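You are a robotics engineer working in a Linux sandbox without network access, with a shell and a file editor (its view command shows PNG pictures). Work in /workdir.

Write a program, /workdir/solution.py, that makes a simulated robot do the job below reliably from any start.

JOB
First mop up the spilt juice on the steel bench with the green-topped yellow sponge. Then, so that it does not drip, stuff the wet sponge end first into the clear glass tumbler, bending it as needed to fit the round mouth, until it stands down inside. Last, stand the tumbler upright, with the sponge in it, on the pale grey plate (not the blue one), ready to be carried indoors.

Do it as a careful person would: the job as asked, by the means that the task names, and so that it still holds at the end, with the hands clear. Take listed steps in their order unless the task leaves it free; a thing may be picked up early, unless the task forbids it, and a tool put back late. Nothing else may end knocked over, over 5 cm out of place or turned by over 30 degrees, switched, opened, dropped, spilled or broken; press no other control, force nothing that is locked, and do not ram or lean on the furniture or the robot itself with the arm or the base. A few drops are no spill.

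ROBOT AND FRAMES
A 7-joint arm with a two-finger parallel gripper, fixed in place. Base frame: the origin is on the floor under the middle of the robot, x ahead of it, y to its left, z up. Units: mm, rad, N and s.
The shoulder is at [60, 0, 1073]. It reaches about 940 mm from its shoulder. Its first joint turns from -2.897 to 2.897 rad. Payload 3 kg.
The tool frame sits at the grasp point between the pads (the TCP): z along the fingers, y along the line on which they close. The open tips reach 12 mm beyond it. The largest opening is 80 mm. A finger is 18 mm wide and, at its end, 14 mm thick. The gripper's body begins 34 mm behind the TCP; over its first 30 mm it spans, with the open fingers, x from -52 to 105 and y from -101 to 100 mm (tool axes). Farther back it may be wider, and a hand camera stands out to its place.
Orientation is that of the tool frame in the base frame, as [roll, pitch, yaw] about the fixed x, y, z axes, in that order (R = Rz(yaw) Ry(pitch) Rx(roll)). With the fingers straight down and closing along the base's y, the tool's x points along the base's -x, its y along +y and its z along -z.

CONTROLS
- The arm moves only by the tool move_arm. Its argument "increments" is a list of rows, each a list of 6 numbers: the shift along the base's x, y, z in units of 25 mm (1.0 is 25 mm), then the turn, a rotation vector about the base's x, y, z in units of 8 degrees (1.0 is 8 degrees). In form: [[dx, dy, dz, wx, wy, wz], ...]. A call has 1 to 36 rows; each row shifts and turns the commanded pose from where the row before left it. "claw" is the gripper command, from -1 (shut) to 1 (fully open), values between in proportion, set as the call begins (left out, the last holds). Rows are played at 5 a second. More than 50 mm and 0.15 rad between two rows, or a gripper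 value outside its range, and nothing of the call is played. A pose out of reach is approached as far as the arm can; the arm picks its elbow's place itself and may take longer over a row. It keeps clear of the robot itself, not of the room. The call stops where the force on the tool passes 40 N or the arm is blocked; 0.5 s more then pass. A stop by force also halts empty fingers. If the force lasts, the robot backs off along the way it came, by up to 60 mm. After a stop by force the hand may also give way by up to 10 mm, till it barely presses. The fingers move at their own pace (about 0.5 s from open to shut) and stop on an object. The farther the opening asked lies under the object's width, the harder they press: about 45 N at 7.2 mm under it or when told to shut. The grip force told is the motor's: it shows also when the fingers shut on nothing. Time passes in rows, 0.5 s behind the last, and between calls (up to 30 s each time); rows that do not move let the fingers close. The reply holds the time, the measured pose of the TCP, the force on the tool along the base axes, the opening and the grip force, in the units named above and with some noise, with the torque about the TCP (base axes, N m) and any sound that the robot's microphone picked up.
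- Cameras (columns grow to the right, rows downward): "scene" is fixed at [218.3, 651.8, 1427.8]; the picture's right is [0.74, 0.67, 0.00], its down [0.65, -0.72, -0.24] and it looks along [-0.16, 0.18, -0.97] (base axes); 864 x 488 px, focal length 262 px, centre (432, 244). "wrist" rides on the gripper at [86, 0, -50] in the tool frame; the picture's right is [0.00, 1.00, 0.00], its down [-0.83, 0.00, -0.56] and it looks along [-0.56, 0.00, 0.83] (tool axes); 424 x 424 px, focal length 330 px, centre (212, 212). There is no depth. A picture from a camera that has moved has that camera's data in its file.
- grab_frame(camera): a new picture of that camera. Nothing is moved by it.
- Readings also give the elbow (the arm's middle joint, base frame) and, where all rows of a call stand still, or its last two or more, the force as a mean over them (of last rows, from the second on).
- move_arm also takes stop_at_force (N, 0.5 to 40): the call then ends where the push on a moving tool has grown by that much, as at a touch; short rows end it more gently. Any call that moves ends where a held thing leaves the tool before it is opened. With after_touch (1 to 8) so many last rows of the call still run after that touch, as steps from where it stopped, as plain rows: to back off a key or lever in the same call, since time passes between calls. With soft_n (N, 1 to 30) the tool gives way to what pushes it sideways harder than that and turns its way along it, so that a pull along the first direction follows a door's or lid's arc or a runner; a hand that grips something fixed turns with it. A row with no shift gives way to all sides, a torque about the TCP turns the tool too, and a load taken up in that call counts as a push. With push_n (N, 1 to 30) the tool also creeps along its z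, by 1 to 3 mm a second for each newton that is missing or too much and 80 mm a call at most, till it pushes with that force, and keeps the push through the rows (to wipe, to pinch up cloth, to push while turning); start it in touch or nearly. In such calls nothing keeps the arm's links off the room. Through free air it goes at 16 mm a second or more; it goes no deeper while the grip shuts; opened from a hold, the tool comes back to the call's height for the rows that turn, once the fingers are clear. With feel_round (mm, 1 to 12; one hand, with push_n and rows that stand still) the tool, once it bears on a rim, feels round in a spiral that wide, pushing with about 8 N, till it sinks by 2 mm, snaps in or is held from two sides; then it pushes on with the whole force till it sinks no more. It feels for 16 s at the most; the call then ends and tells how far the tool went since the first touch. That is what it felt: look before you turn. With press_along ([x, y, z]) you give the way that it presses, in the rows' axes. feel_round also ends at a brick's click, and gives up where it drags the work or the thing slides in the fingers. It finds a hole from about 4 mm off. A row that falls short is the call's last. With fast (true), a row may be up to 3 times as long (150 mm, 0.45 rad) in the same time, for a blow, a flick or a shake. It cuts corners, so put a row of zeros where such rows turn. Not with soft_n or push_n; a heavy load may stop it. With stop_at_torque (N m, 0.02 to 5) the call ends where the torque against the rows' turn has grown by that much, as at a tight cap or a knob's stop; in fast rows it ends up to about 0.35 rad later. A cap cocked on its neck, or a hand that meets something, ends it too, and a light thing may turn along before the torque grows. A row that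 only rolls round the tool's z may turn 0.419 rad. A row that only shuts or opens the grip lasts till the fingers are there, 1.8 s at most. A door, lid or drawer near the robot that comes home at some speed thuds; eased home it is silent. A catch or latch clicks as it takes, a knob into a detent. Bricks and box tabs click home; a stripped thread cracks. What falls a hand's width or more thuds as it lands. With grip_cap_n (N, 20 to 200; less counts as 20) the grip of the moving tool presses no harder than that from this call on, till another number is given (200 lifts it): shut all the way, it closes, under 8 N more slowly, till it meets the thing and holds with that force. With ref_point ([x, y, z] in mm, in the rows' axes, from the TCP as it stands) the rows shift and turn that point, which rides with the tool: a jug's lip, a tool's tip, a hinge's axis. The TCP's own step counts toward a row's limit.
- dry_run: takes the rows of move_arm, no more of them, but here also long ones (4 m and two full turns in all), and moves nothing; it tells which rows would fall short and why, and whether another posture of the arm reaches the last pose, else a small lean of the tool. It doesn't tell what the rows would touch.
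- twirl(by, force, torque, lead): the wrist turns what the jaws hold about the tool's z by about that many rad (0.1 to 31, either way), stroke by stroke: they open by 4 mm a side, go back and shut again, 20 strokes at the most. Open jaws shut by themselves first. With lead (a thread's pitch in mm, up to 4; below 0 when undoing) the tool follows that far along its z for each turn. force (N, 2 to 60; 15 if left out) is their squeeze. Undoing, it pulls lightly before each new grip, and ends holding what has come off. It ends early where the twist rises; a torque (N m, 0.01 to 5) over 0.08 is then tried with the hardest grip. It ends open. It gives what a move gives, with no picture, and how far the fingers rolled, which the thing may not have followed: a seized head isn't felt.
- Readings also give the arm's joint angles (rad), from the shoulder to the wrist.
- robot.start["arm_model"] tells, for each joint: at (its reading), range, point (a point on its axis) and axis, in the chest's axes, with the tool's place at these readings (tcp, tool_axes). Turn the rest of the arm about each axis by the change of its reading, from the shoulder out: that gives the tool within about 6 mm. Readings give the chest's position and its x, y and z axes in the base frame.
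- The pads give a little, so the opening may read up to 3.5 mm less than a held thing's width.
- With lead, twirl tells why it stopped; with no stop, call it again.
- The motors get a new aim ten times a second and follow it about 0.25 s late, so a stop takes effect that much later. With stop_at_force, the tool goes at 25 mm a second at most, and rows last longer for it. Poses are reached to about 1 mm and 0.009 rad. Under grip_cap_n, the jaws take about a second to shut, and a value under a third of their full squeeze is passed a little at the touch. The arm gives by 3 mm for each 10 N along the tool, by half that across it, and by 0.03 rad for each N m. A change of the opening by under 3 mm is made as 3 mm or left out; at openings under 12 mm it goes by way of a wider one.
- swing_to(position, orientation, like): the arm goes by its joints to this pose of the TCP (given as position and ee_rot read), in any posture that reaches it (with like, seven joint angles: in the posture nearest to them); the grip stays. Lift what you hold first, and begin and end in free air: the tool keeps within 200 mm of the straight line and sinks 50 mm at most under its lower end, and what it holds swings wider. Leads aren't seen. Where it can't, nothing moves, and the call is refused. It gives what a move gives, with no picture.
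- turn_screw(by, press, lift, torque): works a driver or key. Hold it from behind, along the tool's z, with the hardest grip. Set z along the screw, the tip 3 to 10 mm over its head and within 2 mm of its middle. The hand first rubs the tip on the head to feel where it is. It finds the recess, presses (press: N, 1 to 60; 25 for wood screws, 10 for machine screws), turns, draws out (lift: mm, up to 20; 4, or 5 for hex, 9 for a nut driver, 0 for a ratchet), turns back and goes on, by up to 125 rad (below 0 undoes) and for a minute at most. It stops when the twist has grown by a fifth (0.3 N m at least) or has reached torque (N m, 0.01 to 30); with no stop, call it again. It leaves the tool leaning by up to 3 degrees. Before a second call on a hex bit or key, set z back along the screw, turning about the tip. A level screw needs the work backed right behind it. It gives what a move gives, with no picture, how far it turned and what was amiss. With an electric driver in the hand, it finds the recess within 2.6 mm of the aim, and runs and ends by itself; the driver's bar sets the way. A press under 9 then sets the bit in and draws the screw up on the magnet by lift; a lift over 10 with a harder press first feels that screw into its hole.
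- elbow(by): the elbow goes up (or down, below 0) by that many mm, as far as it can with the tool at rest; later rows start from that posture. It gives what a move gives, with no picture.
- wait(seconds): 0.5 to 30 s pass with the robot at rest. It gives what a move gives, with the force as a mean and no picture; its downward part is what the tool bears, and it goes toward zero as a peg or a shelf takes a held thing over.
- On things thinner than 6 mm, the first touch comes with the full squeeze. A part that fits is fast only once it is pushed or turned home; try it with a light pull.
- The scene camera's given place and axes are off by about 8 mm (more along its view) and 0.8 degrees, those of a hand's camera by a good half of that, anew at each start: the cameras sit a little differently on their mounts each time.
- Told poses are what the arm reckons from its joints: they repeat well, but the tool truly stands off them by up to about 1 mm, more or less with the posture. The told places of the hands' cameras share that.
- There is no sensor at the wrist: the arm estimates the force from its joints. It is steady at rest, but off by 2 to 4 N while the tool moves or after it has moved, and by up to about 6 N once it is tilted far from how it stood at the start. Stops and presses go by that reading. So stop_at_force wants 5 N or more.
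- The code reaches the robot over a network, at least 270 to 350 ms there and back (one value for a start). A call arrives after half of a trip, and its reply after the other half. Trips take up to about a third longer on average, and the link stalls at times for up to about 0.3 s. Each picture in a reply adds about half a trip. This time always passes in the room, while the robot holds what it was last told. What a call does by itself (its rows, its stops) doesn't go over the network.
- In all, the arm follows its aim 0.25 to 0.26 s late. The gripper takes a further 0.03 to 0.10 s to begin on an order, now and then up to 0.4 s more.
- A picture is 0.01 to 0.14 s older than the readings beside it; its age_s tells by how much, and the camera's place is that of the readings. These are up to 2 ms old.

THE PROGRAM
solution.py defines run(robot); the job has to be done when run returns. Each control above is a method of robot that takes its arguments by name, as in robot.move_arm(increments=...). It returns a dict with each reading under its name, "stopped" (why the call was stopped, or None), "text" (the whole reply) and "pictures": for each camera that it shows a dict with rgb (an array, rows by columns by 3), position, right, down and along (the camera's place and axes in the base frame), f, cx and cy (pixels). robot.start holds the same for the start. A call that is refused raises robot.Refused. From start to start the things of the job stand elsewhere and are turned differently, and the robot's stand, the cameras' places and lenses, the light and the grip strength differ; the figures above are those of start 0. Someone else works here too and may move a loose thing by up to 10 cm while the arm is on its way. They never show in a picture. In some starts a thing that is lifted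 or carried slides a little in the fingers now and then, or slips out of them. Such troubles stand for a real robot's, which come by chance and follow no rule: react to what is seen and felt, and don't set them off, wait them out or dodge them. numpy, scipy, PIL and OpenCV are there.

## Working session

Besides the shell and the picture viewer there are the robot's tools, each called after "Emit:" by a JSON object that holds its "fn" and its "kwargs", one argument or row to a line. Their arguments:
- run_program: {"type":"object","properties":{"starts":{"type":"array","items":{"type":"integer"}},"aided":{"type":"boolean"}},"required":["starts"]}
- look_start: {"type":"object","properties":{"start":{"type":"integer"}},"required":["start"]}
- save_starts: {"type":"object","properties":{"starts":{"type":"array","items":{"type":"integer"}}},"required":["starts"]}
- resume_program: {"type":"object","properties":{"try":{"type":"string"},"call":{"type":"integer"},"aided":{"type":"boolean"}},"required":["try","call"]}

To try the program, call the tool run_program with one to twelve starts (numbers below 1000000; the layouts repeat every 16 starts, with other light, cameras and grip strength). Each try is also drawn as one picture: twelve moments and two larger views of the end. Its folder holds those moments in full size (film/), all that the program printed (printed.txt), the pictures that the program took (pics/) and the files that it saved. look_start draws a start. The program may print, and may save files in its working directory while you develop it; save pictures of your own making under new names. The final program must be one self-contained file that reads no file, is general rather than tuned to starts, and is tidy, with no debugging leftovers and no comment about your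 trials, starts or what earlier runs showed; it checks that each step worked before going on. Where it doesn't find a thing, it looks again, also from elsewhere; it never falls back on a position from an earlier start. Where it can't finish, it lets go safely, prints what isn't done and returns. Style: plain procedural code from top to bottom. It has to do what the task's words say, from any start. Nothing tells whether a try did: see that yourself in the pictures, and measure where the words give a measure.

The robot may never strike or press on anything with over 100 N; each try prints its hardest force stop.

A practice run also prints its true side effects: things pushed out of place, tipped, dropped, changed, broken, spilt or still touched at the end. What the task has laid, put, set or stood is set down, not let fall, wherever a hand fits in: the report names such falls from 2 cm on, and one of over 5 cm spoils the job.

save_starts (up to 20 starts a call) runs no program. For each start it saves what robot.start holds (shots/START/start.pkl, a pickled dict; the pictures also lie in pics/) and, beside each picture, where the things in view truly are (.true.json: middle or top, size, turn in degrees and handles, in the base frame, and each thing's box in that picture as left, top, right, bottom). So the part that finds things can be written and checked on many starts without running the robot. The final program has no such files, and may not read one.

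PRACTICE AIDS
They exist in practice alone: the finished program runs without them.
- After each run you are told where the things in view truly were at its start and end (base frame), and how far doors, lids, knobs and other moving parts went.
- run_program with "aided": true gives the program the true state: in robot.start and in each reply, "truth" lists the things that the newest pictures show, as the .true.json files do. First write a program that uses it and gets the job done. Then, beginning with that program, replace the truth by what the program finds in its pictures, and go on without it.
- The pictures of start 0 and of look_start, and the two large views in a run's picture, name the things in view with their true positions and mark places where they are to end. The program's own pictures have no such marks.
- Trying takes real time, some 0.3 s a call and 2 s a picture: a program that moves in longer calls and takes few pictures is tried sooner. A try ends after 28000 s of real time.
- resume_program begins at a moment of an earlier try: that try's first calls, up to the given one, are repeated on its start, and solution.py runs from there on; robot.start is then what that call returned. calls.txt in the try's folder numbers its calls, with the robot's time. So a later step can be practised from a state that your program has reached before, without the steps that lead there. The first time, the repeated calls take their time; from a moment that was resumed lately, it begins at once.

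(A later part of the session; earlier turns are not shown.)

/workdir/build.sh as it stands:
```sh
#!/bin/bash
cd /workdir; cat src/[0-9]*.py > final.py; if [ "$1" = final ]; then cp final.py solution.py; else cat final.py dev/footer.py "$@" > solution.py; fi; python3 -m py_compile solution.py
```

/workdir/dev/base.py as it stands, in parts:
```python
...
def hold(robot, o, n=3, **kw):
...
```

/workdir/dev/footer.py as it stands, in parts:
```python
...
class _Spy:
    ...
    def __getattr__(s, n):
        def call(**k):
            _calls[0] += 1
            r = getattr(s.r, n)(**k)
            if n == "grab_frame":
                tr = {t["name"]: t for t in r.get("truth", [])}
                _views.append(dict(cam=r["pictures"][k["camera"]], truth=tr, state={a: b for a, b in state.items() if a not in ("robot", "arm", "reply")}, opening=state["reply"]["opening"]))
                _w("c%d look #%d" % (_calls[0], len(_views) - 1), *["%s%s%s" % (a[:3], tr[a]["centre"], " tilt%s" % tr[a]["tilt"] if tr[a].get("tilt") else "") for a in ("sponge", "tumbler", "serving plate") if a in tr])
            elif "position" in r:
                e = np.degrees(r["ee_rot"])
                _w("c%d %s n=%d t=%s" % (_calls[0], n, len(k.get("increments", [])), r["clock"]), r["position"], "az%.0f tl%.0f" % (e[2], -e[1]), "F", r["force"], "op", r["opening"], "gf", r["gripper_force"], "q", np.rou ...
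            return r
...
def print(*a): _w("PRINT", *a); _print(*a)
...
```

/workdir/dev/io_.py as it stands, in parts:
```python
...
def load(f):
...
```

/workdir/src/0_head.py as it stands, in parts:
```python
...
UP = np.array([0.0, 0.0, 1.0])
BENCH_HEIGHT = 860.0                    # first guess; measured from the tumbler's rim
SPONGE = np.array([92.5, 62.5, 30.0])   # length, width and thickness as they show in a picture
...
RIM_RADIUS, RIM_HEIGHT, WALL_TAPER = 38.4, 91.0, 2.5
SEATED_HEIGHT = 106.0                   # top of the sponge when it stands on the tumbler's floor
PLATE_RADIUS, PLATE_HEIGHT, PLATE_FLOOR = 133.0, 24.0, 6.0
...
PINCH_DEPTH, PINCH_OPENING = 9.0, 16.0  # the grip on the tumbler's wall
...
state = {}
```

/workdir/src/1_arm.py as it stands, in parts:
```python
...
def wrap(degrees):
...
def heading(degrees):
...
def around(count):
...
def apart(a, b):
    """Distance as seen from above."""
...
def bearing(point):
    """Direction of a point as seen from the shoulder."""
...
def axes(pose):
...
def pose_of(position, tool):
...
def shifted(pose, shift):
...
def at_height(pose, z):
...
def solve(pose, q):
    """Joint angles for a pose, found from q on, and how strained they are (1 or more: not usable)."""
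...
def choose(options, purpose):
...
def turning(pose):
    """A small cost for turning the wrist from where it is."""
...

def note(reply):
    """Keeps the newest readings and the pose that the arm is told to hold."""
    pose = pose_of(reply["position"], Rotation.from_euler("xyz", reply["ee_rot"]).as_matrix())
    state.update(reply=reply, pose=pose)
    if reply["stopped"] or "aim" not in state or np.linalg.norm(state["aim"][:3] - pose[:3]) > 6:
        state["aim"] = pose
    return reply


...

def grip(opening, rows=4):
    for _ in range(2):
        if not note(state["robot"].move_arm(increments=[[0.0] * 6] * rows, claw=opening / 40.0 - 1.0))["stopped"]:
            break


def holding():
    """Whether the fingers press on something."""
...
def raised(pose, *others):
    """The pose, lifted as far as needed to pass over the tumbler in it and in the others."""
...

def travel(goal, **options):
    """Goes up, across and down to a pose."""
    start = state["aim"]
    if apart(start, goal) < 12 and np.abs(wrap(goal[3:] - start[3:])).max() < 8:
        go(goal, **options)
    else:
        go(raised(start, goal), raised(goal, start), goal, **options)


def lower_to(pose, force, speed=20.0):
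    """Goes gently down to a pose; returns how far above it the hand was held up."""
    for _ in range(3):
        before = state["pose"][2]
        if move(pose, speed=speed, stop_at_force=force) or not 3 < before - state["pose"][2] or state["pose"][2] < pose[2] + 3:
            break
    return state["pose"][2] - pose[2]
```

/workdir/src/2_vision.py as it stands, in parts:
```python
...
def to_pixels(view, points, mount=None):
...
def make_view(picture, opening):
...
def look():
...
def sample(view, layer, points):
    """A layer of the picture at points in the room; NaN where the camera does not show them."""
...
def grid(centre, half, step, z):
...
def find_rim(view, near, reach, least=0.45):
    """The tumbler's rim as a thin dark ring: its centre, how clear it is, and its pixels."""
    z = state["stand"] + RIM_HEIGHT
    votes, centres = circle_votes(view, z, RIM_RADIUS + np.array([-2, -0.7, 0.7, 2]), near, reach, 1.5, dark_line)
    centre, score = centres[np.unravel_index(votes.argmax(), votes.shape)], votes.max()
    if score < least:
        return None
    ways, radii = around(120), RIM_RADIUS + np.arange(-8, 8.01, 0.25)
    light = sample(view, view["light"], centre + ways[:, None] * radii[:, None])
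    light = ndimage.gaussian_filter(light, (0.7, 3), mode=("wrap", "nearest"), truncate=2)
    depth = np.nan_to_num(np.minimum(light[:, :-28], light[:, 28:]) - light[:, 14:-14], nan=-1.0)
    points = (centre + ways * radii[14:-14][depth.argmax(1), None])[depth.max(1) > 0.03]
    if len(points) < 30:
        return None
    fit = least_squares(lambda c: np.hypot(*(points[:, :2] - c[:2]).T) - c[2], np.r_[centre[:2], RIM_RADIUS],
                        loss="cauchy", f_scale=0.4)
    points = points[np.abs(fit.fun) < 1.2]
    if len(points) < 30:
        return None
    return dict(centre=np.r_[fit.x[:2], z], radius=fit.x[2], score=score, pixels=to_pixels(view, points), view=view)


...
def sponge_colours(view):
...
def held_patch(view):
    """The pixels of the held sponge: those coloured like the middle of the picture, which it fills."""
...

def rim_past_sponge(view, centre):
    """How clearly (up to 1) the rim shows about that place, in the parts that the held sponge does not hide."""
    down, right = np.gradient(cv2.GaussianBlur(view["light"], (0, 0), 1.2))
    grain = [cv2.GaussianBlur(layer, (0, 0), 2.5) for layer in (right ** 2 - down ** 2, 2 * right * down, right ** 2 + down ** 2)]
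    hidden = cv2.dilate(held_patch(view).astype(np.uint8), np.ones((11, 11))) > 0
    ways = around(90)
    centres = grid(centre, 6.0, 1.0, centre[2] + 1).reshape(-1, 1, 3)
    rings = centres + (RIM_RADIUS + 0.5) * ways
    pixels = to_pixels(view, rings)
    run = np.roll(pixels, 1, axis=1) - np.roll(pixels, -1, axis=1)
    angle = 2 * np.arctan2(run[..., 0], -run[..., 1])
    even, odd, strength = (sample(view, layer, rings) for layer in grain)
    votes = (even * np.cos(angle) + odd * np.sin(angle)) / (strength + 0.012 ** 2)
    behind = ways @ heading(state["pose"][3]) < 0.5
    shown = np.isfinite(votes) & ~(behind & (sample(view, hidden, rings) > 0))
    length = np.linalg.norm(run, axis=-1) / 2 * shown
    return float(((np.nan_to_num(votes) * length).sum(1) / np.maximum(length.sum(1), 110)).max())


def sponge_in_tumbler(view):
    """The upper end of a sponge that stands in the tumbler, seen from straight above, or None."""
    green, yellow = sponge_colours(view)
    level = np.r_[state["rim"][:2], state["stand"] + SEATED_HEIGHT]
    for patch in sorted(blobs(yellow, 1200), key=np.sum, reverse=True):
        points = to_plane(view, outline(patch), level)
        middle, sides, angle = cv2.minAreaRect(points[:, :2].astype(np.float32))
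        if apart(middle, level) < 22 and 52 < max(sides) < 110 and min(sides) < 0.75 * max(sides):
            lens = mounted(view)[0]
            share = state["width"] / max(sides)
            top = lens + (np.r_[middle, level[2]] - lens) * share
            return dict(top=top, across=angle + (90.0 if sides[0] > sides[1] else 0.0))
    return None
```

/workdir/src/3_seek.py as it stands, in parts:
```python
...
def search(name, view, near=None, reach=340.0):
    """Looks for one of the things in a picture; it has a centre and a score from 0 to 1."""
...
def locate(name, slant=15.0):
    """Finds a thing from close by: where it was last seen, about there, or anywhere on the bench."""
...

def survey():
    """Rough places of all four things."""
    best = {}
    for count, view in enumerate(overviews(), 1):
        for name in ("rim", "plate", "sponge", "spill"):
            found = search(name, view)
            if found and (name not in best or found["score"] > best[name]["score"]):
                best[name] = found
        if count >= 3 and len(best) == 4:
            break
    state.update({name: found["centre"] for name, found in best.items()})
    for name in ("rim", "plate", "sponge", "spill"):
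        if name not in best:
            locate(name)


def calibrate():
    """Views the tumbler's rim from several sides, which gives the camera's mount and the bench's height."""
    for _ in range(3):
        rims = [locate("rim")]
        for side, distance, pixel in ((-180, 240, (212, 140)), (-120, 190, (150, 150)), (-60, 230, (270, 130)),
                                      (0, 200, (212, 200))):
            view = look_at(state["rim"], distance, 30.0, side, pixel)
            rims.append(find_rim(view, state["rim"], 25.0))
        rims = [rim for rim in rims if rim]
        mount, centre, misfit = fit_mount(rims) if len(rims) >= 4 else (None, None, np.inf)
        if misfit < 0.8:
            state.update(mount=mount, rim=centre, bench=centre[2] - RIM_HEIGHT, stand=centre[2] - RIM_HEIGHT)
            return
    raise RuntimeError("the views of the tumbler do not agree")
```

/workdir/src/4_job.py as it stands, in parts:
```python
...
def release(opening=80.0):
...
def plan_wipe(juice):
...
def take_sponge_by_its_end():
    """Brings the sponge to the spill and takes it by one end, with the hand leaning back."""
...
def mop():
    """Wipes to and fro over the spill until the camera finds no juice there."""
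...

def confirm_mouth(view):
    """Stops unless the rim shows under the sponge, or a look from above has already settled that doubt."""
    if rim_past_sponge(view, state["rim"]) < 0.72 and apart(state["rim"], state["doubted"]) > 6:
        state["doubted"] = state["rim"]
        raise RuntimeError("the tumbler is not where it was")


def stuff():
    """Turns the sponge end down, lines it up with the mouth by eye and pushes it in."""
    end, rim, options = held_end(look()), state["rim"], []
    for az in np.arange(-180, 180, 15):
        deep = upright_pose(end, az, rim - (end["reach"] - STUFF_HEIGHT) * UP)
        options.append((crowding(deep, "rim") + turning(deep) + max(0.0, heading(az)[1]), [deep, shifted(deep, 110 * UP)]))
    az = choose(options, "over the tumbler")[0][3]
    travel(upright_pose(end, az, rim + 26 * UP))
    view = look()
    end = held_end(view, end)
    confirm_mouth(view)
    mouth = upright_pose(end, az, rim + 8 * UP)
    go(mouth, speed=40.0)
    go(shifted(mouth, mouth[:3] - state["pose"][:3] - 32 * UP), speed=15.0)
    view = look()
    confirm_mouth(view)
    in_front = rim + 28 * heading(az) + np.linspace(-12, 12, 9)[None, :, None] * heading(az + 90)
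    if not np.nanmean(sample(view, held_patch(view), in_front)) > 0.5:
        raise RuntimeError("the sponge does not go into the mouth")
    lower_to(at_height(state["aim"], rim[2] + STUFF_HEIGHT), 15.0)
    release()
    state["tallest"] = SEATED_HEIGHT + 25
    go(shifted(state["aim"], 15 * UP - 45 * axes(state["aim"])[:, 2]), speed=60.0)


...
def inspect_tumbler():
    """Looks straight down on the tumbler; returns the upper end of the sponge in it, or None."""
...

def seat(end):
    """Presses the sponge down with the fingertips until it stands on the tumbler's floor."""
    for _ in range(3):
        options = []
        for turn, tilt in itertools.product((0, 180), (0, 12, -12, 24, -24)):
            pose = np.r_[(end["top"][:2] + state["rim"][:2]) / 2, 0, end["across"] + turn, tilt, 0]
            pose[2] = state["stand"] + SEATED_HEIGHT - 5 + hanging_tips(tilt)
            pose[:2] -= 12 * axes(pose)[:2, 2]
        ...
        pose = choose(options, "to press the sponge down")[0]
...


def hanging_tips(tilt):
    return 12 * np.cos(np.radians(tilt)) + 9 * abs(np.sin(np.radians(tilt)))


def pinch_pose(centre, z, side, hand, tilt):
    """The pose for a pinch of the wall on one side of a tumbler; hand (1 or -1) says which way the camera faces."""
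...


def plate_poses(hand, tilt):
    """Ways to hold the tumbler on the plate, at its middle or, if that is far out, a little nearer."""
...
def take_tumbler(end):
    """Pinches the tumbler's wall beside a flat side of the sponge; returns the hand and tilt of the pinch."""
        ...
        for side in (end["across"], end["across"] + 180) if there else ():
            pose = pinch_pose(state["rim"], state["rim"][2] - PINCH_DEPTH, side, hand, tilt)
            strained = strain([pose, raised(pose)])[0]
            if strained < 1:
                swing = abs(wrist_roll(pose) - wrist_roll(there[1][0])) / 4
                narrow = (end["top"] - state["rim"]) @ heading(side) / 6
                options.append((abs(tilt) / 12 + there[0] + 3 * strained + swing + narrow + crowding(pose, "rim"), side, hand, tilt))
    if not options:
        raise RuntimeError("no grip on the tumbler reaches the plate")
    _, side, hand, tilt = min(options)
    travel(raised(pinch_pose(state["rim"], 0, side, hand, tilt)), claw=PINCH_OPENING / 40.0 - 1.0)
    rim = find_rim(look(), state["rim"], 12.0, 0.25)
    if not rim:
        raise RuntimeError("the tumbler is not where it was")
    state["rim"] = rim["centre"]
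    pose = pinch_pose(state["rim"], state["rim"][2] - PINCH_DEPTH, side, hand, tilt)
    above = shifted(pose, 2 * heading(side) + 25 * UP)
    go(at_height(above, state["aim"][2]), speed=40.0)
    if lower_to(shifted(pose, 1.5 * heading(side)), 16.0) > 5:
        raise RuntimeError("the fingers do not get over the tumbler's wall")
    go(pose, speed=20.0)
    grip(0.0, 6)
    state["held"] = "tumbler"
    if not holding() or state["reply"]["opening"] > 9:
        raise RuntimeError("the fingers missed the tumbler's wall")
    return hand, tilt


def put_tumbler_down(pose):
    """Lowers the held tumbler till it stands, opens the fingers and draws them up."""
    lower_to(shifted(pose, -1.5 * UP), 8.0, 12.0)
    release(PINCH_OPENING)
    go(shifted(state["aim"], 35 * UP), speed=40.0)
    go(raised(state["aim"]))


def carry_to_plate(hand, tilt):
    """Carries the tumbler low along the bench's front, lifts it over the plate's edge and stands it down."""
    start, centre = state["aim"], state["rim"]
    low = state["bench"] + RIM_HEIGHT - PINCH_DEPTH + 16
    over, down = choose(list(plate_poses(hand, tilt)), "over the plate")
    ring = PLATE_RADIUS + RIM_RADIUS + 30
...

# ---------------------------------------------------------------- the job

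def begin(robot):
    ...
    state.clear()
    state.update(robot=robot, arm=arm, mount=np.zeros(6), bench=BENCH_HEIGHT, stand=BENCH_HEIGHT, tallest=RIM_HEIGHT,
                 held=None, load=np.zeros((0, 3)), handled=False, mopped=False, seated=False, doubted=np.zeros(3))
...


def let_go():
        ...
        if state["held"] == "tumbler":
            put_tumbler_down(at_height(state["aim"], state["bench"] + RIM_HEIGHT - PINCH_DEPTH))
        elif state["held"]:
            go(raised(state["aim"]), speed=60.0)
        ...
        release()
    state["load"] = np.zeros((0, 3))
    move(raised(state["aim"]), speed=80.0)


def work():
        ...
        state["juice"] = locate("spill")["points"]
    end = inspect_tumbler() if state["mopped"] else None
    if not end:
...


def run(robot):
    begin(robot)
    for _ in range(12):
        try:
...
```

View /workdir/pics/m.png

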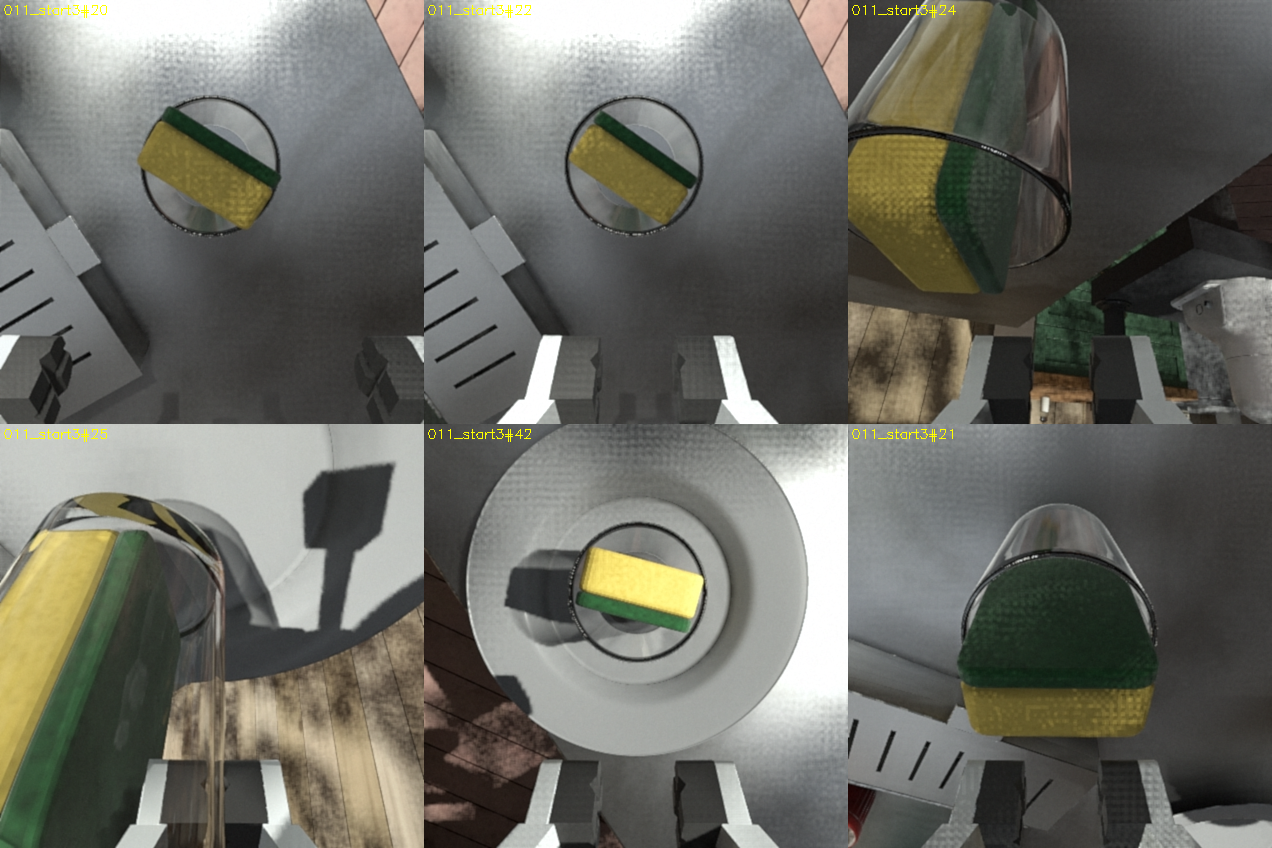

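```bash
cd /workdir && cat > dev/ed.py <<'E'
def sub(p, a, b, new):
    s=open(p).read(); i=s.index(a); j=s.index(b, i) if b else len(s)
    open(p,'w').write(s[:i]+new+s[j:])
def rep(p, old, new, n=1):
    s=open(p).read(); assert s.count(old)==n, (old, s.count(old)); open(p,'w').write(s.replace(old,new))
H,A,V,S,J=['/workdir/src/'+f for f in ('0_head.py','1_arm.py','2_vision.py','3_seek.py','4_job.py')]
E
python3 - <<'E'
import sys; sys.path.insert(0,'dev')
from ed import *
sub(A,'def note','def grip','''def off_aim(aim):
    """Whether the hand stands clearly elsewhere than it was sent."""
    turn = Rotation.from_matrix(axes(aim) @ axes(state["pose"]).T).magnitude()
    return np.linalg.norm(aim[:3] - state["pose"][:3]) > 7 or turn > 0.06


def note(reply):
    """Keeps the newest readings and the pose that the arm is told to hold."""
    pose = pose_of(reply["position"], Rotation.from_euler("xyz", reply["ee_rot"]).as_matrix())
    state.update(reply=reply, pose=pose)
    if reply["stopped"] or "aim" not in state or off_aim(state["aim"]):
        state["aim"] = pose
    return reply


def follow(goals):
    """The goals with their headings counted the way round that the wrist can turn, and the strain on the way."""
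    start, q, ends, worst = state["aim"], np.array(state["reply"]["joint angles"]), [], 0.0
    for goal in goals:
        turn, options = wrap(goal[3] - start[3]), []
        for extra in (0.0, -np.sign(turn) * 360.0):
            end, joints, costs = np.r_[goal[:3], start[3] + turn + extra, goal[4:]], q, []
            for pose in np.linspace(start, end, 4 + int(abs(turn + extra) / 20))[1:]:
                joints, cost = solve(pose, joints)
                costs.append(cost)
            options.append((max(costs) + costs[-1] + abs(extra) / 1200, end, joints, max(costs)))
            if max(costs) < 0.3 or abs(turn) < 5:
                break
        _, start, q, cost = min(options, key=lambda option: option[0])
        ends.append(start)
        worst = max(worst, cost)
    return ends, worst


def move(*goals, speed=170.0, **options):
    """Moves through poses on straight legs, easing in and out. False if a call was stopped or fell short."""
    start, rows = state["aim"], []
    for goal in follow(goals)[0]:
        seconds = max(np.linalg.norm(goal[:3] - start[:3]) / speed, np.linalg.norm(goal[3:] - start[3:]) / 36.0)
        if seconds > 0.002:
            count = int(np.ceil(seconds * 5)) + 2
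            steps = np.minimum(3, np.minimum(np.arange(count) + 1, count - np.arange(count)))
            rows += [start + share * (goal - start) for share in np.cumsum(steps) / steps.sum()]
            start = goal
    for first in range(0, len(rows), 36):
        poses = [state["aim"]] + rows[first:first + 36]
        increments = [np.r_[(b[:3] - a[:3]) / 25, Rotation.from_matrix(axes(b) @ axes(a).T).as_rotvec(degrees=True) / 8].tolist()
                      for a, b in zip(poses, poses[1:])]
        state["aim"] = poses[-1]
        if note(state["robot"].move_arm(increments=increments, **options))["stopped"] or off_aim(poses[-1]):
            return False
    return True


''')
sub(A,'def go(','def hanging','''def check_hold():
    if state["held"] and not holding():
        lost = state["held"]
        name = dict(sponge="sponge", tumbler="rim")[lost]
        state.update({"held": None, "load": np.zeros((0, 3)), name: np.r_[state["pose"][:2], state[name][2]]})
        raise RuntimeError("the %s slipped out of the fingers" % lost)


def go(*goals, **options):
    """Moves through poses, and makes sure that the hand arrives and keeps what it holds."""
    arrived = move(*goals, **options)
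    check_hold()
    if not arrived:
        raise RuntimeError("the arm did not get there: %s" % (state["reply"]["stopped"] or "out of reach"))


''')
sub(A,'def travel','def lower_to','''def drawn_in(pose, radius):
    """The pose, moved towards the shoulder until it is no farther out than that."""
    return shifted(pose, -max(0.0, apart(pose, state["arm"]["point"][0]) - radius) * heading(bearing(pose)))


def travel(goal, **options):
    """Goes up, across and down to a pose; far out, the hand comes nearer to turn."""
    start = state["aim"]
    if apart(start, goal) < 12 and np.abs(wrap(goal[3:] - start[3:])).max() < 8:
        return go(goal, **options)
    first, last, routes = raised(start, goal), raised(goal, start), []
    for detour, radius in ((0.0, np.inf), (0.2, 720.0), (0.3, 620.0)):
        route = [first, drawn_in(first, radius), drawn_in(last, radius), last, goal]
        routes.append((follow(route)[1] + detour, route))
        if routes[-1][0] < 0.5:
            break
    go(*min(routes, key=lambda route: route[0])[1], **options)


''')
rep(A,'''            break
    return state["pose"][2] - pose[2]''','''            break
    check_hold()
    return state["pose"][2] - pose[2]''')

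rep(V,'''    z = state["stand"] + RIM_HEIGHT
''','''    on_plate = "plate" in state and apart(near, state["plate"]) < PLATE_RADIUS
    z = state["bench"] + PLATE_FLOOR * on_plate + RIM_HEIGHT
''')
sub(V,'def rim_past_sponge','def sponge_in_tumbler','''def ring_clarity(view, centre, radius):
    """How clearly (up to 1) a level ring shows about that place, in the parts that the sponge does not hide."""
    down, right = np.gradient(cv2.GaussianBlur(view["light"], (0, 0), 1.2))
    grain = [cv2.GaussianBlur(layer, (0, 0), 2.5) for layer in (right ** 2 - down ** 2, 2 * right * down, right ** 2 + down ** 2)]
    sponge = held_patch(view) if state["held"] == "sponge" else np.logical_or(*sponge_colours(view))
    ways = around(120)
    rings = grid(centre, 6.0, 1.0, centre[2]).reshape(-1, 1, 3) + radius * ways
    pixels = to_pixels(view, rings)
    run = np.roll(pixels, 1, axis=1) - np.roll(pixels, -1, axis=1)
    angle = 2 * np.arctan2(run[..., 0], -run[..., 1])
    even, odd, strength = (sample(view, layer, rings) for layer in grain)
    votes = (even * np.cos(angle) + odd * np.sin(angle)) / (strength + 0.012 ** 2)
    behind = (ways @ (view["origin"] - centre) < 0.5 * apart(view["origin"], centre)) | (radius > apart(view["origin"], centre))
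    hidden = behind & (sample(view, cv2.dilate(sponge.astype(np.uint8), np.ones((11, 11))), rings) > 0)
    length = np.linalg.norm(run, axis=-1) / 2 * (np.isfinite(votes) & ~hidden)
    return float(((np.nan_to_num(votes) * length).sum(1) / np.maximum(length.sum(1), 110)).max())


''')
rep(V,'level = np.r_[state["rim"][:2], state["stand"] + SEATED_HEIGHT]','level = state["rim"] + SEATED_HEIGHT * UP')
rep(V,'share = state["width"] / max(sides)','share = SPONGE[1] / max(sides)')
rep(H,"SEATED_HEIGHT = 106.0                   # top of the sponge when it stands on the tumbler's floor","SEATED_HEIGHT = 15.0                    # of the sponge's top over the rim when it stands on the tumbler's floor")
rep(S,', bench=centre[2] - RIM_HEIGHT, stand=centre[2] - RIM_HEIGHT)',', bench=centre[2] - RIM_HEIGHT)')
rep(S,'def survey','''def in_place(name):
    """Whether the rim or the plate, mostly hidden by now, still shows where it was found.

    An unclear picture counts against it only until the thing has been found in that very place again.
    """
    radius, least = dict(rim=(RIM_RADIUS + 0.5, 0.72), plate=(PLATE_RADIUS, 0.5))[name]
    if ring_clarity(look(), state[name] + UP, radius) > least or apart(state[name], state["doubted"]) < 6:
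        return True
    state["doubted"] = state[name]
    return False


def survey''')
sub(S,'def in_place','def survey','''def in_place(name, view):
    """Whether the rim or the plate, mostly hidden by now, still shows where it was found.

    An unclear picture counts against it only until the thing has been found in that very place again.
    """
    radius, least = dict(rim=(RIM_RADIUS + 0.5, 0.7), plate=(PLATE_RADIUS, 0.5))[name]
    if ring_clarity(view, state[name] + UP, radius) > least or apart(state[name], state["doubted"]) < 6:
        return True
    state["doubted"] = state[name]
    return False


def confirm_rim(view):
    if not in_place("rim", view):
        raise RuntimeError("the tumbler is not seen where it was")


''')
sub(J,'def confirm_mouth','def stuff','')
rep(J,'confirm_mouth(view)','confirm_rim(view)',2)
rep(J,'state["tallest"] = SEATED_HEIGHT + 25','state["tallest"] = RIM_HEIGHT + 40')
sub(J,'def seat(','def pinch_pose','''def stands_down(end):
    return end["top"][2] < state["rim"][2] + SEATED_HEIGHT + 8


def seat(end):
    """Presses the sponge down with the fingertips until it stands on the tumbler's floor."""
    options = []
    for turn, tilt in itertools.product((0, 180), (0, 12, -12, 24, -24)):
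        tips = 12 * np.cos(np.radians(tilt)) + 9 * abs(np.sin(np.radians(tilt)))
        pose = np.r_[(end["top"] + state["rim"])[:2] / 2, state["rim"][2] + SEATED_HEIGHT - 5 + tips, end["across"] + turn, tilt, 0]
        pose[:2] -= 12 * axes(pose)[:2, 2]
        options.append((abs(tilt) / 12 + turning(pose), [pose, raised(pose)]))
    pose = choose(options, "to press the sponge down")[0]
    travel(raised(pose), claw=20 / 40.0 - 1.0)
    confirm_rim(look())
    short = lower_to(pose, 18.0)
    go(raised(state["aim"]), speed=60.0)
    if short > 6:
        raise RuntimeError("the sponge does not go down in the tumbler")
    state["seated"] = True


''')
sub(J,'''    travel(raised(pinch_pose(state["rim"], 0''','# ---------------------------------------------------------------- the job','''    pose = pinch_pose(state["rim"], state["rim"][2] - PINCH_DEPTH, side, hand, tilt)
    travel(raised(shifted(pose, 1.5 * heading(side))), claw=PINCH_OPENING / 40.0 - 1.0)
    confirm_rim(look())
    if lower_to(shifted(pose, 1.5 * heading(side)), 16.0) > 5:
        raise RuntimeError("the fingers do not get over the tumbler's wall")
    go(pose, speed=20.0)
    grip(0.0, 6)
    if not holding() or state["reply"]["opening"] > 9:
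        release(PINCH_OPENING)
        raise RuntimeError("the fingers missed the tumbler's wall")
    state["held"] = "tumbler"
    return hand, tilt


def leave_tumbler():
    """Opens the pinch and draws the fingers up."""
    release(PINCH_OPENING)
    go(shifted(state["aim"], 35 * UP), speed=40.0)
    go(raised(state["aim"]))


def carry_to_plate(hand, tilt):
    """Carries the tumbler low along the bench's front and stands it on the plate; back, if the plate is not there."""
    start, centre = state["aim"], state["rim"]
    over, down = choose(list(plate_poses(hand, tilt)), "over the plate")
    route, ring = [at_height(start, over[2]), over], PLATE_RADIUS + RIM_RADIUS
    if apart(centre, state["plate"]) > ring + 50:
        back = np.clip(state["plate"][1] - centre[1], 0.6 * ring, 0.97 * ring)
        gate = state["plate"] + [np.sign(centre[0] - state["plate"][0]) * np.sqrt(ring ** 2 - back ** 2), -back, 0]
        route.insert(1, pinch_pose(gate, over[2], over[3] - 90 * hand, hand, tilt))
    go(*route, speed=110.0)
    if in_place("plate", look()) and lower_to(shifted(down, -1.5 * UP), 8.0) < 7:
        state["rim"] = np.r_[down[:2] - RIM_RADIUS * heading(down[3] - 90 * hand)[:2], down[2] + PINCH_DEPTH]
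        return leave_tumbler()
    go(*route[::-1], speed=110.0)
    lower_to(shifted(start, -1.5 * UP), 8.0)
    leave_tumbler()
    raise RuntimeError("the tumbler did not meet the plate's floor")


''')
rep(J,'''            put_tumbler_down(at_height(state["aim"], state["bench"] + RIM_HEIGHT - PINCH_DEPTH))
''','''            lower_to(at_height(state["aim"], state["bench"] + RIM_HEIGHT - PINCH_DEPTH - 1.5), 8.0)
            leave_tumbler()
''')
rep(J,'''    state["load"] = np.zeros((0, 3))
    move(raised''','''    move(raised''')
rep(J,'bench=BENCH_HEIGHT, stand=BENCH_HEIGHT,','bench=BENCH_HEIGHT,')
sub(J,'    end = inspect_tumbler() if','def run','''    if state["seated"]:
        locate("plate")
    end = inspect_tumbler() if state["mopped"] else None
    if not end:
        state.update(seated=False, wipe=plan_wipe(state["juice"]))
        take_sponge_by_its_end()
        if not state["mopped"]:
            mop()
        stuff()
    elif not state["seated"] or not stands_down(end):
        seat(end)
    elif apart(state["rim"], state["plate"]) > 34:
        state["tallest"] = RIM_HEIGHT + SEATED_HEIGHT + PLATE_FLOOR
        carry_to_plate(*take_tumbler(end))
    else:
        go(shifted(state["aim"], 60 * UP - 60 * heading(bearing(state["aim"]))))
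        return True
    return False


''')
rep(J,'for _ in range(12):','for _ in range(16):')
rep('dev/footer.py','rim_past_sponge','ring_clarity')
rep('dev/footer.py','put_tumbler_down ','')
rep('dev/footer.py','r["stopped"] or "", r.get("sound", ""))','r["stopped"] or "", r.get("sound", ""), r["text"][:300].replace("\\n"," ") if "short" in r["text"] or "reach" in r["text"] else "")')
E
grep -n "stand\"" src/*.py; ./build.sh
cat > dev/t10.py <<'E'
import sys,pickle,time,numpy as np,cv2
sys.path.insert(0,'/workdir'); import final as F
name=sys.argv[1]
for a in sys.argv[2:]:
    r,ids=a.split(':'); V=pickle.load(open('/workdir/runs/%s/views.pkl'%r,'rb'))
    for i in map(int,ids.split(',')):
        v=V[i]; F.state.update(v['state']); view=F.make_view(v['cam'],v['opening'])
        c=F.state[name]+F.UP; R=38.9 if name=='rim' else 133
        print(r,i,'true %.2f'%F.ring_clarity(view,c,R),*['| %d: '%d+' '.join('%.2f'%F.ring_clarity(view,c+d*F.heading(F.state['pose'][3]+k),R) for k in (0,90,180,270)) for d in (14,25,40,70)])
E
python3 dev/t10.py rim 011_start3:18,19,21,24; grep -n -B3 "find_plate" runs/011_start13/log.txt | grep look | tail -3;  python3 dev/t10.py plate 011_start3:25 011_start13:25
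```

```text
011_start3 18 true 0.92 | 14: 0.83 0.24 0.84 0.16 | 25: 0.22 0.45 0.40 0.19 | 40: 0.01 0.44 0.05 0.42 | 70: 0.00 0.11 0.10 0.37
011_start3 19 true 0.90 | 14: 0.22 0.58 0.75 0.67 | 25: 0.20 0.56 0.13 0.32 | 40: 0.30 0.45 0.06 0.27 | 70: 0.43 0.19 0.02 0.43
011_start3 21 true 0.91 | 14: 0.37 0.44 0.43 0.44 | 25: 0.22 0.05 0.17 0.05 | 40: -0.01 0.10 0.10 -0.04 | 70: 0.04 0.28 0.54 0.09
011_start3 24 true 0.82 | 14: 0.10 0.55 0.24 0.51 | 25: 0.02 0.30 0.03 0.12 | 40: 0.49 0.12 -0.07 0.13 | 70: 0.46 0.20 0.00 0.10
126- c66 look #23 spo[283.0, 487.0, 919.0] tum[283.0, 487.0, 906.0] ser[30.0, 750.0, 872.0]
141- c75 look #25 spo[32.0, 748.0, 960.0] tum[32.0, 747.0, 947.0] tilt1 ser[30.0, 750.0, 872.0]
157- c84 look #27 spo[31.0, 747.0, 926.0] tum[32.0, 747.0, 912.0] ser[30.0, 750.0, 872.0]
011_start3 25 true 0.51 | 14: 0.40 0.44 0.43 0.46 | 25: 0.15 0.21 0.08 0.12 | 40: 0.12 0.18 -0.06 0.03 | 70: -0.14 0.04 -0.08 -0.02
011_start13 25 true 0.89 | 14: 0.63 0.03 0.77 0.77 | 25: 0.37 0.03 0.37 0.04 | 40: 0.26 0.30 0.34 -0.08 | 70: -0.01 0.31 0.16 0.27
```

```bash
cd /workdir && sed -i 's/plate=(PLATE_RADIUS, 0.5))/plate=(PLATE_RADIUS, 0.4))/' src/3_seek.py && ./build.sh && cat > dev/sm.py <<'E'
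import sys,glob,re,pickle,numpy as np
# usage: sm.py runnumber  -> summary per start
for d in sorted(glob.glob('/workdir/runs/%03d_*'%int(sys.argv[1])),key=lambda d:int(d.split('start')[1])):
    L=open(d+'/log.txt').read().split('\n'); s=int(d.split('start')[1])
    cl=[l.split()[-1] for l in L if 'ring_clarity' in l]
    tp=[re.search(r'top:\[[^,]*,[^,]*, ([^\]]*)',l).group(1) for l in L if 'sponge_in_tumbler' in l and 'top' in l]
    jl=[l.split('juice_left')[1].strip() for l in L if 'juice_left' in l]
    t=[re.search(r't=([\d.]+)',l).group(1) for l in L if 't=' in l and 'move_arm' in l][-1]
    print('%s (L%d) t=%s clar %s top %s juice %s'%(d.split('/')[-1],s%16,t,' '.join(cl),' '.join(tp),' '.join(jl)))
    prev={}
    for n,l in enumerate(L,1):
        if 'PRINT' in l and 'Done:' not in l or 'Error' in l: print('    %d %s'%(n,l.strip()[:140]))
        m=re.search(r'\]  ?(\S.*)$',l.split(' q ')[-1]) if 'move_arm' in l else None
        if m and m.group(1).strip(): print('    %d %s | %s'%(n,l.split(' az')[0].strip(),m.group(1)[:110]))
        if ' look #' in l:
            for k in ('tum','ser'):
                m=re.search(k+r'(\[[^\]]*\])',l)
                if m:
                    p=np.array(eval(m.group(1)))
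                    if k in prev and np.linalg.norm(p-prev[k])>5 and p[2]<910 and prev[k][2]<910: print('    %d MOVED %s %s -> %s'%(n,k,prev[k],p))
                    prev[k]=p
            m=re.search(r'spo(\[[^\]]*\])',l)
            if m:
                p=np.array(eval(m.group(1)))
                if 'spo' in prev and np.linalg.norm(p-prev['spo'])>5: print('    %d MOVED spo %s -> %s'%(n,prev['spo'],p))
                prev['spo']=p
        if 'move_arm' in l and float(re.search(r'gf (\S+)',l).group(1))>1.5 or '> seat' in l: prev.pop('spo',None)
E
```

```text
(no output)
```

Emit:
{"fn": "run_program", "kwargs": {
  "starts": [0,1,2,4,5,6,7,8,9,10,11,12],
  "aided": true
}}

```text
start 0: the program ran to its end; ended at 194 s after 83 calls; force stops 0; side effects: none; picture: runs/012_start0/film.png
truly, at the start (base frame, mm): sponge middle [598.0, 578.0, 876.0]; glass top [285.0, 437.0, 872.0], turned -97.0 degrees; tumbler middle [285.0, 437.0, 906.0], turned -97.0 degrees; serving plate middle [8.0, 771.0, 872.0], turned 78.0 degrees
truly, at the end (base frame, mm): sponge middle [8.0, 768.0, 926.0]; tumbler middle [8.0, 767.0, 912.0], turned -125.0 degrees; serving plate middle [8.0, 771.0, 872.0], turned 78.0 degrees
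truly, parts that move: smoker box lid turns from 0 (shut) to 110 (open) degrees: -0 at the start, -0 to -0 on the way, -0 at the end; left bench drawer slides from 0 (shut) to 380 (open) mm: 0 at the start, 0 to 0 on the way, 0 at the end
Done: the juice is mopped up and the tumbler stands on the grey plate with the sponge in it.

start 1: the program ran to its end; ended at 283 s after 116 calls; force stops 0; side effects: none; picture: runs/012_start1/film.png
truly, at the start (base frame, mm): sponge middle [564.0, 498.0, 876.0]; tumbler middle [450.0, 626.0, 906.0], turned -25.0 degrees; serving plate middle [147.0, 737.0, 872.0], turned -178.0 degrees
truly, at the end (base frame, mm): sponge middle [147.0, 735.0, 926.0]; tumbler middle [147.0, 734.0, 912.0], turned -54.0 degrees; serving plate middle [147.0, 737.0, 872.0], turned -178.0 degrees
truly, parts that move: smoker box lid turns from 0 (shut) to 110 (open) degrees: -0 at the start, -0 to -0 on the way, -0 at the end; left bench drawer slides from 0 (shut) to 380 (open) mm: 0 at the start, 0 to 0 on the way, 0 at the end
Setback: the sponge has slid in the fingers
Setback: the tumbler did not meet the plate's floor
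Done: the juice is mopped up and the tumbler stands on the grey plate with the sponge in it.

start 2: the program ran to its end; ended at 229 s after 99 calls; force stops 0; side effects: none; picture: runs/012_start2/film.png
truly, at the start (base frame, mm): sponge middle [543.0, 576.0, 876.0]; glass top [393.0, 611.0, 872.0], turned 97.0 degrees; tumbler middle [393.0, 611.0, 906.0], turned 97.0 degrees; serving plate middle [80.0, 700.0, 872.0], turned 0.0 degrees
truly, at the end (base frame, mm): sponge middle [81.0, 699.0, 926.0]; glass top [81.0, 698.0, 878.0], turned 71.0 degrees; tumbler middle [81.0, 698.0, 912.0], turned 71.0 degrees; serving plate middle [80.0, 700.0, 872.0], turned 0.0 degrees
truly, parts that move: smoker box lid turns from 0 (shut) to 110 (open) degrees: -0 at the start, -0 to -0 on the way, -0 at the end; left bench drawer slides from 0 (shut) to 380 (open) mm: 0 at the start, 0 to 0 on the way, 0 at the end; right bench drawer slides from 0 (shut) to 380 (open) mm: 0 at the start, 0 to 0 on the way, 0 at the end
Setback: the sponge has slid in the fingers
Done: the juice is mopped up and the tumbler stands on the grey plate with the sponge in it.

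start 4: the program ran to its end; ended at 258 s after 113 calls; force stops 0; side effects: none; picture: runs/012_start4/film.png
truly, at the start (base frame, mm): sponge middle [423.0, 507.0, 876.0]; glass top [298.0, 565.0, 872.0], turned 67.0 degrees; tumbler middle [298.0, 565.0, 906.0], turned 67.0 degrees; serving plate middle [60.0, 731.0, 872.0], turned 4.0 degrees
truly, at the end (base frame, mm): sponge middle [61.0, 729.0, 926.0]; tumbler middle [61.0, 729.0, 912.0], turned 35.0 degrees; serving plate middle [60.0, 731.0, 872.0], turned 4.0 degrees
truly, parts that move: smoker box lid turns from 0 (shut) to 110 (open) degrees: -0 at the start, -0 to -0 on the way, -0 at the end
Setback: the sponge is not to be seen
Done: the juice is mopped up and the tumbler stands on the grey plate with the sponge in it.

start 5: the program ran to its end; ended at 194 s after 82 calls; force stops 0; side effects: none; picture: runs/012_start5/film.png
truly, at the start (base frame, mm): sponge middle [556.0, 620.0, 876.0]; glass top [377.0, 679.0, 872.0], turned 138.0 degrees; tumbler middle [377.0, 679.0, 906.0], turned 138.0 degrees; serving plate middle [80.0, 800.0, 872.0], turned 0.0 degrees
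truly, at the end (base frame, mm): sponge middle [83.0, 799.0, 926.0]; tumbler middle [83.0, 798.0, 912.0], turned -156.0 degrees; serving plate middle [80.0, 800.0, 872.0], turned 0.0 degrees
truly, parts that move: smoker box lid turns from 0 (shut) to 110 (open) degrees: -0 at the start, -0 to -0 on the way, -0 at the end; left bench drawer slides from 0 (shut) to 380 (open) mm: 0 at the start, 0 to 0 on the way, 0 at the end
Done: the juice is mopped up and the tumbler stands on the grey plate with the sponge in it.

start 6: the program ran to its end; ended at 197 s after 82 calls; force stops 0; side effects: none; picture: runs/012_start6/film.png
truly, at the start (base frame, mm): sponge middle [492.0, 497.0, 876.0]; glass top [367.0, 534.0, 872.0], turned 69.0 degrees; tumbler middle [367.0, 534.0, 906.0], turned 69.0 degrees; serving plate middle [-6.0, 745.0, 872.0], turned 0.0 degrees
truly, at the end (base frame, mm): sponge middle [-7.0, 742.0, 926.0]; glass top [-7.0, 742.0, 878.0], turned 47.0 degrees; tumbler middle [-7.0, 742.0, 912.0], turned 47.0 degrees; serving plate middle [-6.0, 745.0, 872.0], turned 0.0 degrees
truly, parts that move: smoker box lid turns from 0 (shut) to 110 (open) degrees: -0 at the start, -0 to -0 on the way, -0 at the end
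Done: the juice is mopped up and the tumbler stands on the grey plate with the sponge in it.

start 7: the program ran to its end; ended at 679 s after 311 calls; force stops 0; side effects: none; picture: runs/012_start7/film.png
truly, at the start (base frame, mm): sponge middle [404.0, 573.0, 876.0]; glass top [282.0, 518.0, 872.0], turned -130.0 degrees; tumbler middle [282.0, 518.0, 906.0], turned -130.0 degrees; serving plate middle [45.0, 747.0, 872.0], turned -93.0 degrees; smoker box lid middle [430.0, 786.0, 908.0], turned to -0.0 degrees (shut 0.0, open 110.0)
truly, at the end (base frame, mm): sponge middle [44.0, 746.0, 926.0]; glass top [44.0, 746.0, 878.0], turned -149.0 degrees; tumbler middle [44.0, 746.0, 912.0], turned -149.0 degrees; serving plate middle [45.0, 747.0, 872.0], turned -93.0 degrees
truly, parts that move: smoker box lid turns from 0 (shut) to 110 (open) degrees: -0 at the start, -0 to -0 on the way, -0 at the end; left bench drawer slides from 0 (shut) to 380 (open) mm: 0 at the start, 0 to 0 on the way, 0 at the end; right bench drawer slides from 0 (shut) to 380 (open) mm: 0 at the start, 0 to 0 on the way, 0 at the end
Setback: the sponge has slid in the fingers
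Setback: the sponge does not go into the mouth
Setback: the sponge has slid in the fingers
Setback: the sponge does not go into the mouth
Setback: the sponge has slid in the fingers
Setback: the sponge does not go into the mouth
Setback: the sponge has slid in the fingers
Setback: the sponge has slid in the fingers
Setback: the sponge has slid in the fingers
Setback: the sponge does not go into the mouth
Setback: the sponge does not go into the mouth
Setback: the sponge does not go into the mouth
Done: the juice is mopped up and the tumbler stands on the grey plate with the sponge in it.

start 8: the program ran to its end; ended at 264 s after 113 calls; force stops 0; side effects: none; picture: runs/012_start8/film.png
truly, at the start (base frame, mm): sponge middle [685.0, 610.0, 876.0]; glass top [355.0, 621.0, 872.0], turned 174.0 degrees; tumbler middle [355.0, 621.0, 906.0], turned 174.0 degrees; serving plate middle [76.0, 821.0, 872.0], turned 169.0 degrees
truly, at the end (base frame, mm): sponge middle [76.0, 819.0, 926.0]; glass top [76.0, 818.0, 878.0], turned 146.0 degrees; tumbler middle [76.0, 818.0, 912.0], turned 146.0 degrees; serving plate middle [76.0, 821.0, 872.0], turned 169.0 degrees; smoker box lid middle [430.0, 786.0, 908.0], turned to -0.0 degrees (shut 0.0, open 110.0)
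truly, parts that move: smoker box lid turns from 0 (shut) to 110 (open) degrees: -0 at the start, -0 to -0 on the way, -0 at the end; left bench drawer slides from 0 (shut) to 380 (open) mm: 0 at the start, 0 to 0 on the way, 0 at the end; right bench drawer slides from 0 (shut) to 380 (open) mm: 0 at the start, 0 to 0 on the way, 0 at the end
Setback: the sponge has slid in the fingers
Setback: the sponge has slid in the fingers
Done: the juice is mopped up and the tumbler stands on the grey plate with the sponge in it.

start 9: the program ran to its end; ended at 226 s after 97 calls; force stops 0; side effects: none; picture: runs/012_start9/film.png
truly, at the start (base frame, mm): sponge middle [392.0, 533.0, 876.0]; glass top [343.0, 665.0, 872.0], turned -148.0 degrees; tumbler middle [343.0, 665.0, 906.0], turned -148.0 degrees; serving plate middle [102.0, 757.0, 872.0], turned -91.0 degrees
truly, at the end (base frame, mm): sponge middle [104.0, 757.0, 926.0]; glass top [104.0, 756.0, 878.0], turned 176.0 degrees; tumbler middle [104.0, 756.0, 912.0], turned 176.0 degrees; serving plate middle [102.0, 757.0, 872.0], turned -91.0 degrees; smoker box lid middle [430.0, 786.0, 908.0], turned to -0.0 degrees (shut 0.0, open 110.0)
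truly, parts that move: smoker box lid turns from 0 (shut) to 110 (open) degrees: -0 at the start, -0 to -0 on the way, -0 at the end; left bench drawer slides from 0 (shut) to 380 (open) mm: 0 at the start, 0 to 0 on the way, 0 at the end
Setback: the sponge has slid in the fingers
Done: the juice is mopped up and the tumbler stands on the grey plate with the sponge in it.

start 10: the program ran to its end; ended at 424 s after 201 calls; force stops 0; side effects: none; picture: runs/012_start10/film.png
truly, at the start (base frame, mm): sponge middle [568.0, 588.0, 876.0]; glass top [370.0, 604.0, 872.0], turned 165.0 degrees; tumbler middle [370.0, 604.0, 906.0], turned 165.0 degrees; serving plate middle [78.0, 775.0, 872.0], turned -91.0 degrees
truly, at the end (base frame, mm): sponge middle [77.0, 775.0, 926.0]; tumbler middle [77.0, 774.0, 912.0], turned 127.0 degrees; serving plate middle [78.0, 775.0, 872.0], turned -91.0 degrees
truly, parts that move: smoker box lid turns from 0 (shut) to 110 (open) degrees: -0 at the start, -0 to -0 on the way, -0 at the end; left bench drawer slides from 0 (shut) to 380 (open) mm: 0 at the start, 0 to 0 on the way, 0 at the end
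Setback: the sponge has slid in the fingers
Setback: the sponge has slid in the fingers
Setback: the sponge has slid in the fingers
Setback: the sponge has slid in the fingers
Setback: the sponge has slid in the fingers
Setback: the sponge has slid in the fingers
Setback: the sponge has slid in the fingers
Done: the juice is mopped up and the tumbler stands on the grey plate with the sponge in it.

start 11: the program ran to its end; ended at 238 s after 98 calls; force stops 0; side effects: none; picture: runs/012_start11/film.png
truly, at the start (base frame, mm): sponge middle [619.0, 624.0, 876.0]; glass top [462.0, 532.0, 872.0], turned 146.0 degrees; tumbler middle [462.0, 532.0, 906.0], turned 146.0 degrees; serving plate middle [63.0, 835.0, 872.0], turned -169.0 degrees
truly, at the end (base frame, mm): sponge middle [62.0, 836.0, 926.0]; tumbler middle [62.0, 836.0, 912.0], turned -179.0 degrees; serving plate middle [63.0, 835.0, 872.0], turned -169.0 degrees
truly, parts that move: smoker box lid turns from 0 (shut) to 110 (open) degrees: -0 at the start, -0 to -0 on the way, -0 at the end; left bench drawer slides from 0 (shut) to 380 (open) mm: 0 at the start, 0 to 0 on the way, 0 at the end
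Setback: the sponge has slid in the fingers
Done: the juice is mopped up and the tumbler stands on the grey plate with the sponge in it.

start 12: the program ran to its end; ended at 246 s after 98 calls; force stops 0; side effects: none; picture: runs/012_start12/film.png
truly, at the start (base frame, mm): sponge middle [405.0, 483.0, 876.0]; tumbler middle [348.0, 664.0, 906.0], turned 173.0 degrees; serving plate middle [51.0, 851.0, 872.0], turned -178.0 degrees
truly, at the end (base frame, mm): sponge middle [54.0, 853.0, 926.0]; tumbler middle [54.0, 853.0, 912.0], turned -170.0 degrees; serving plate middle [51.0, 851.0, 872.0], turned -178.0 degrees; water jug middle [60.0, 1140.0, 965.0], turned -40.0 degrees; hickory chunk middle [315.0, 990.0, 898.0], turned 90.0 degrees
truly, parts that move: smoker box lid turns from 0 (shut) to 110 (open) degrees: -0 at the start, -0 to -0 on the way, -0 at the end; left bench drawer slides from 0 (shut) to 380 (open) mm: 0 at the start, 0 to 0 on the way, 0 at the end
Setback: the sponge has slid in the fingers
Done: the juice is mopped up and the tumbler stands on the grey plate with the sponge in it.
```

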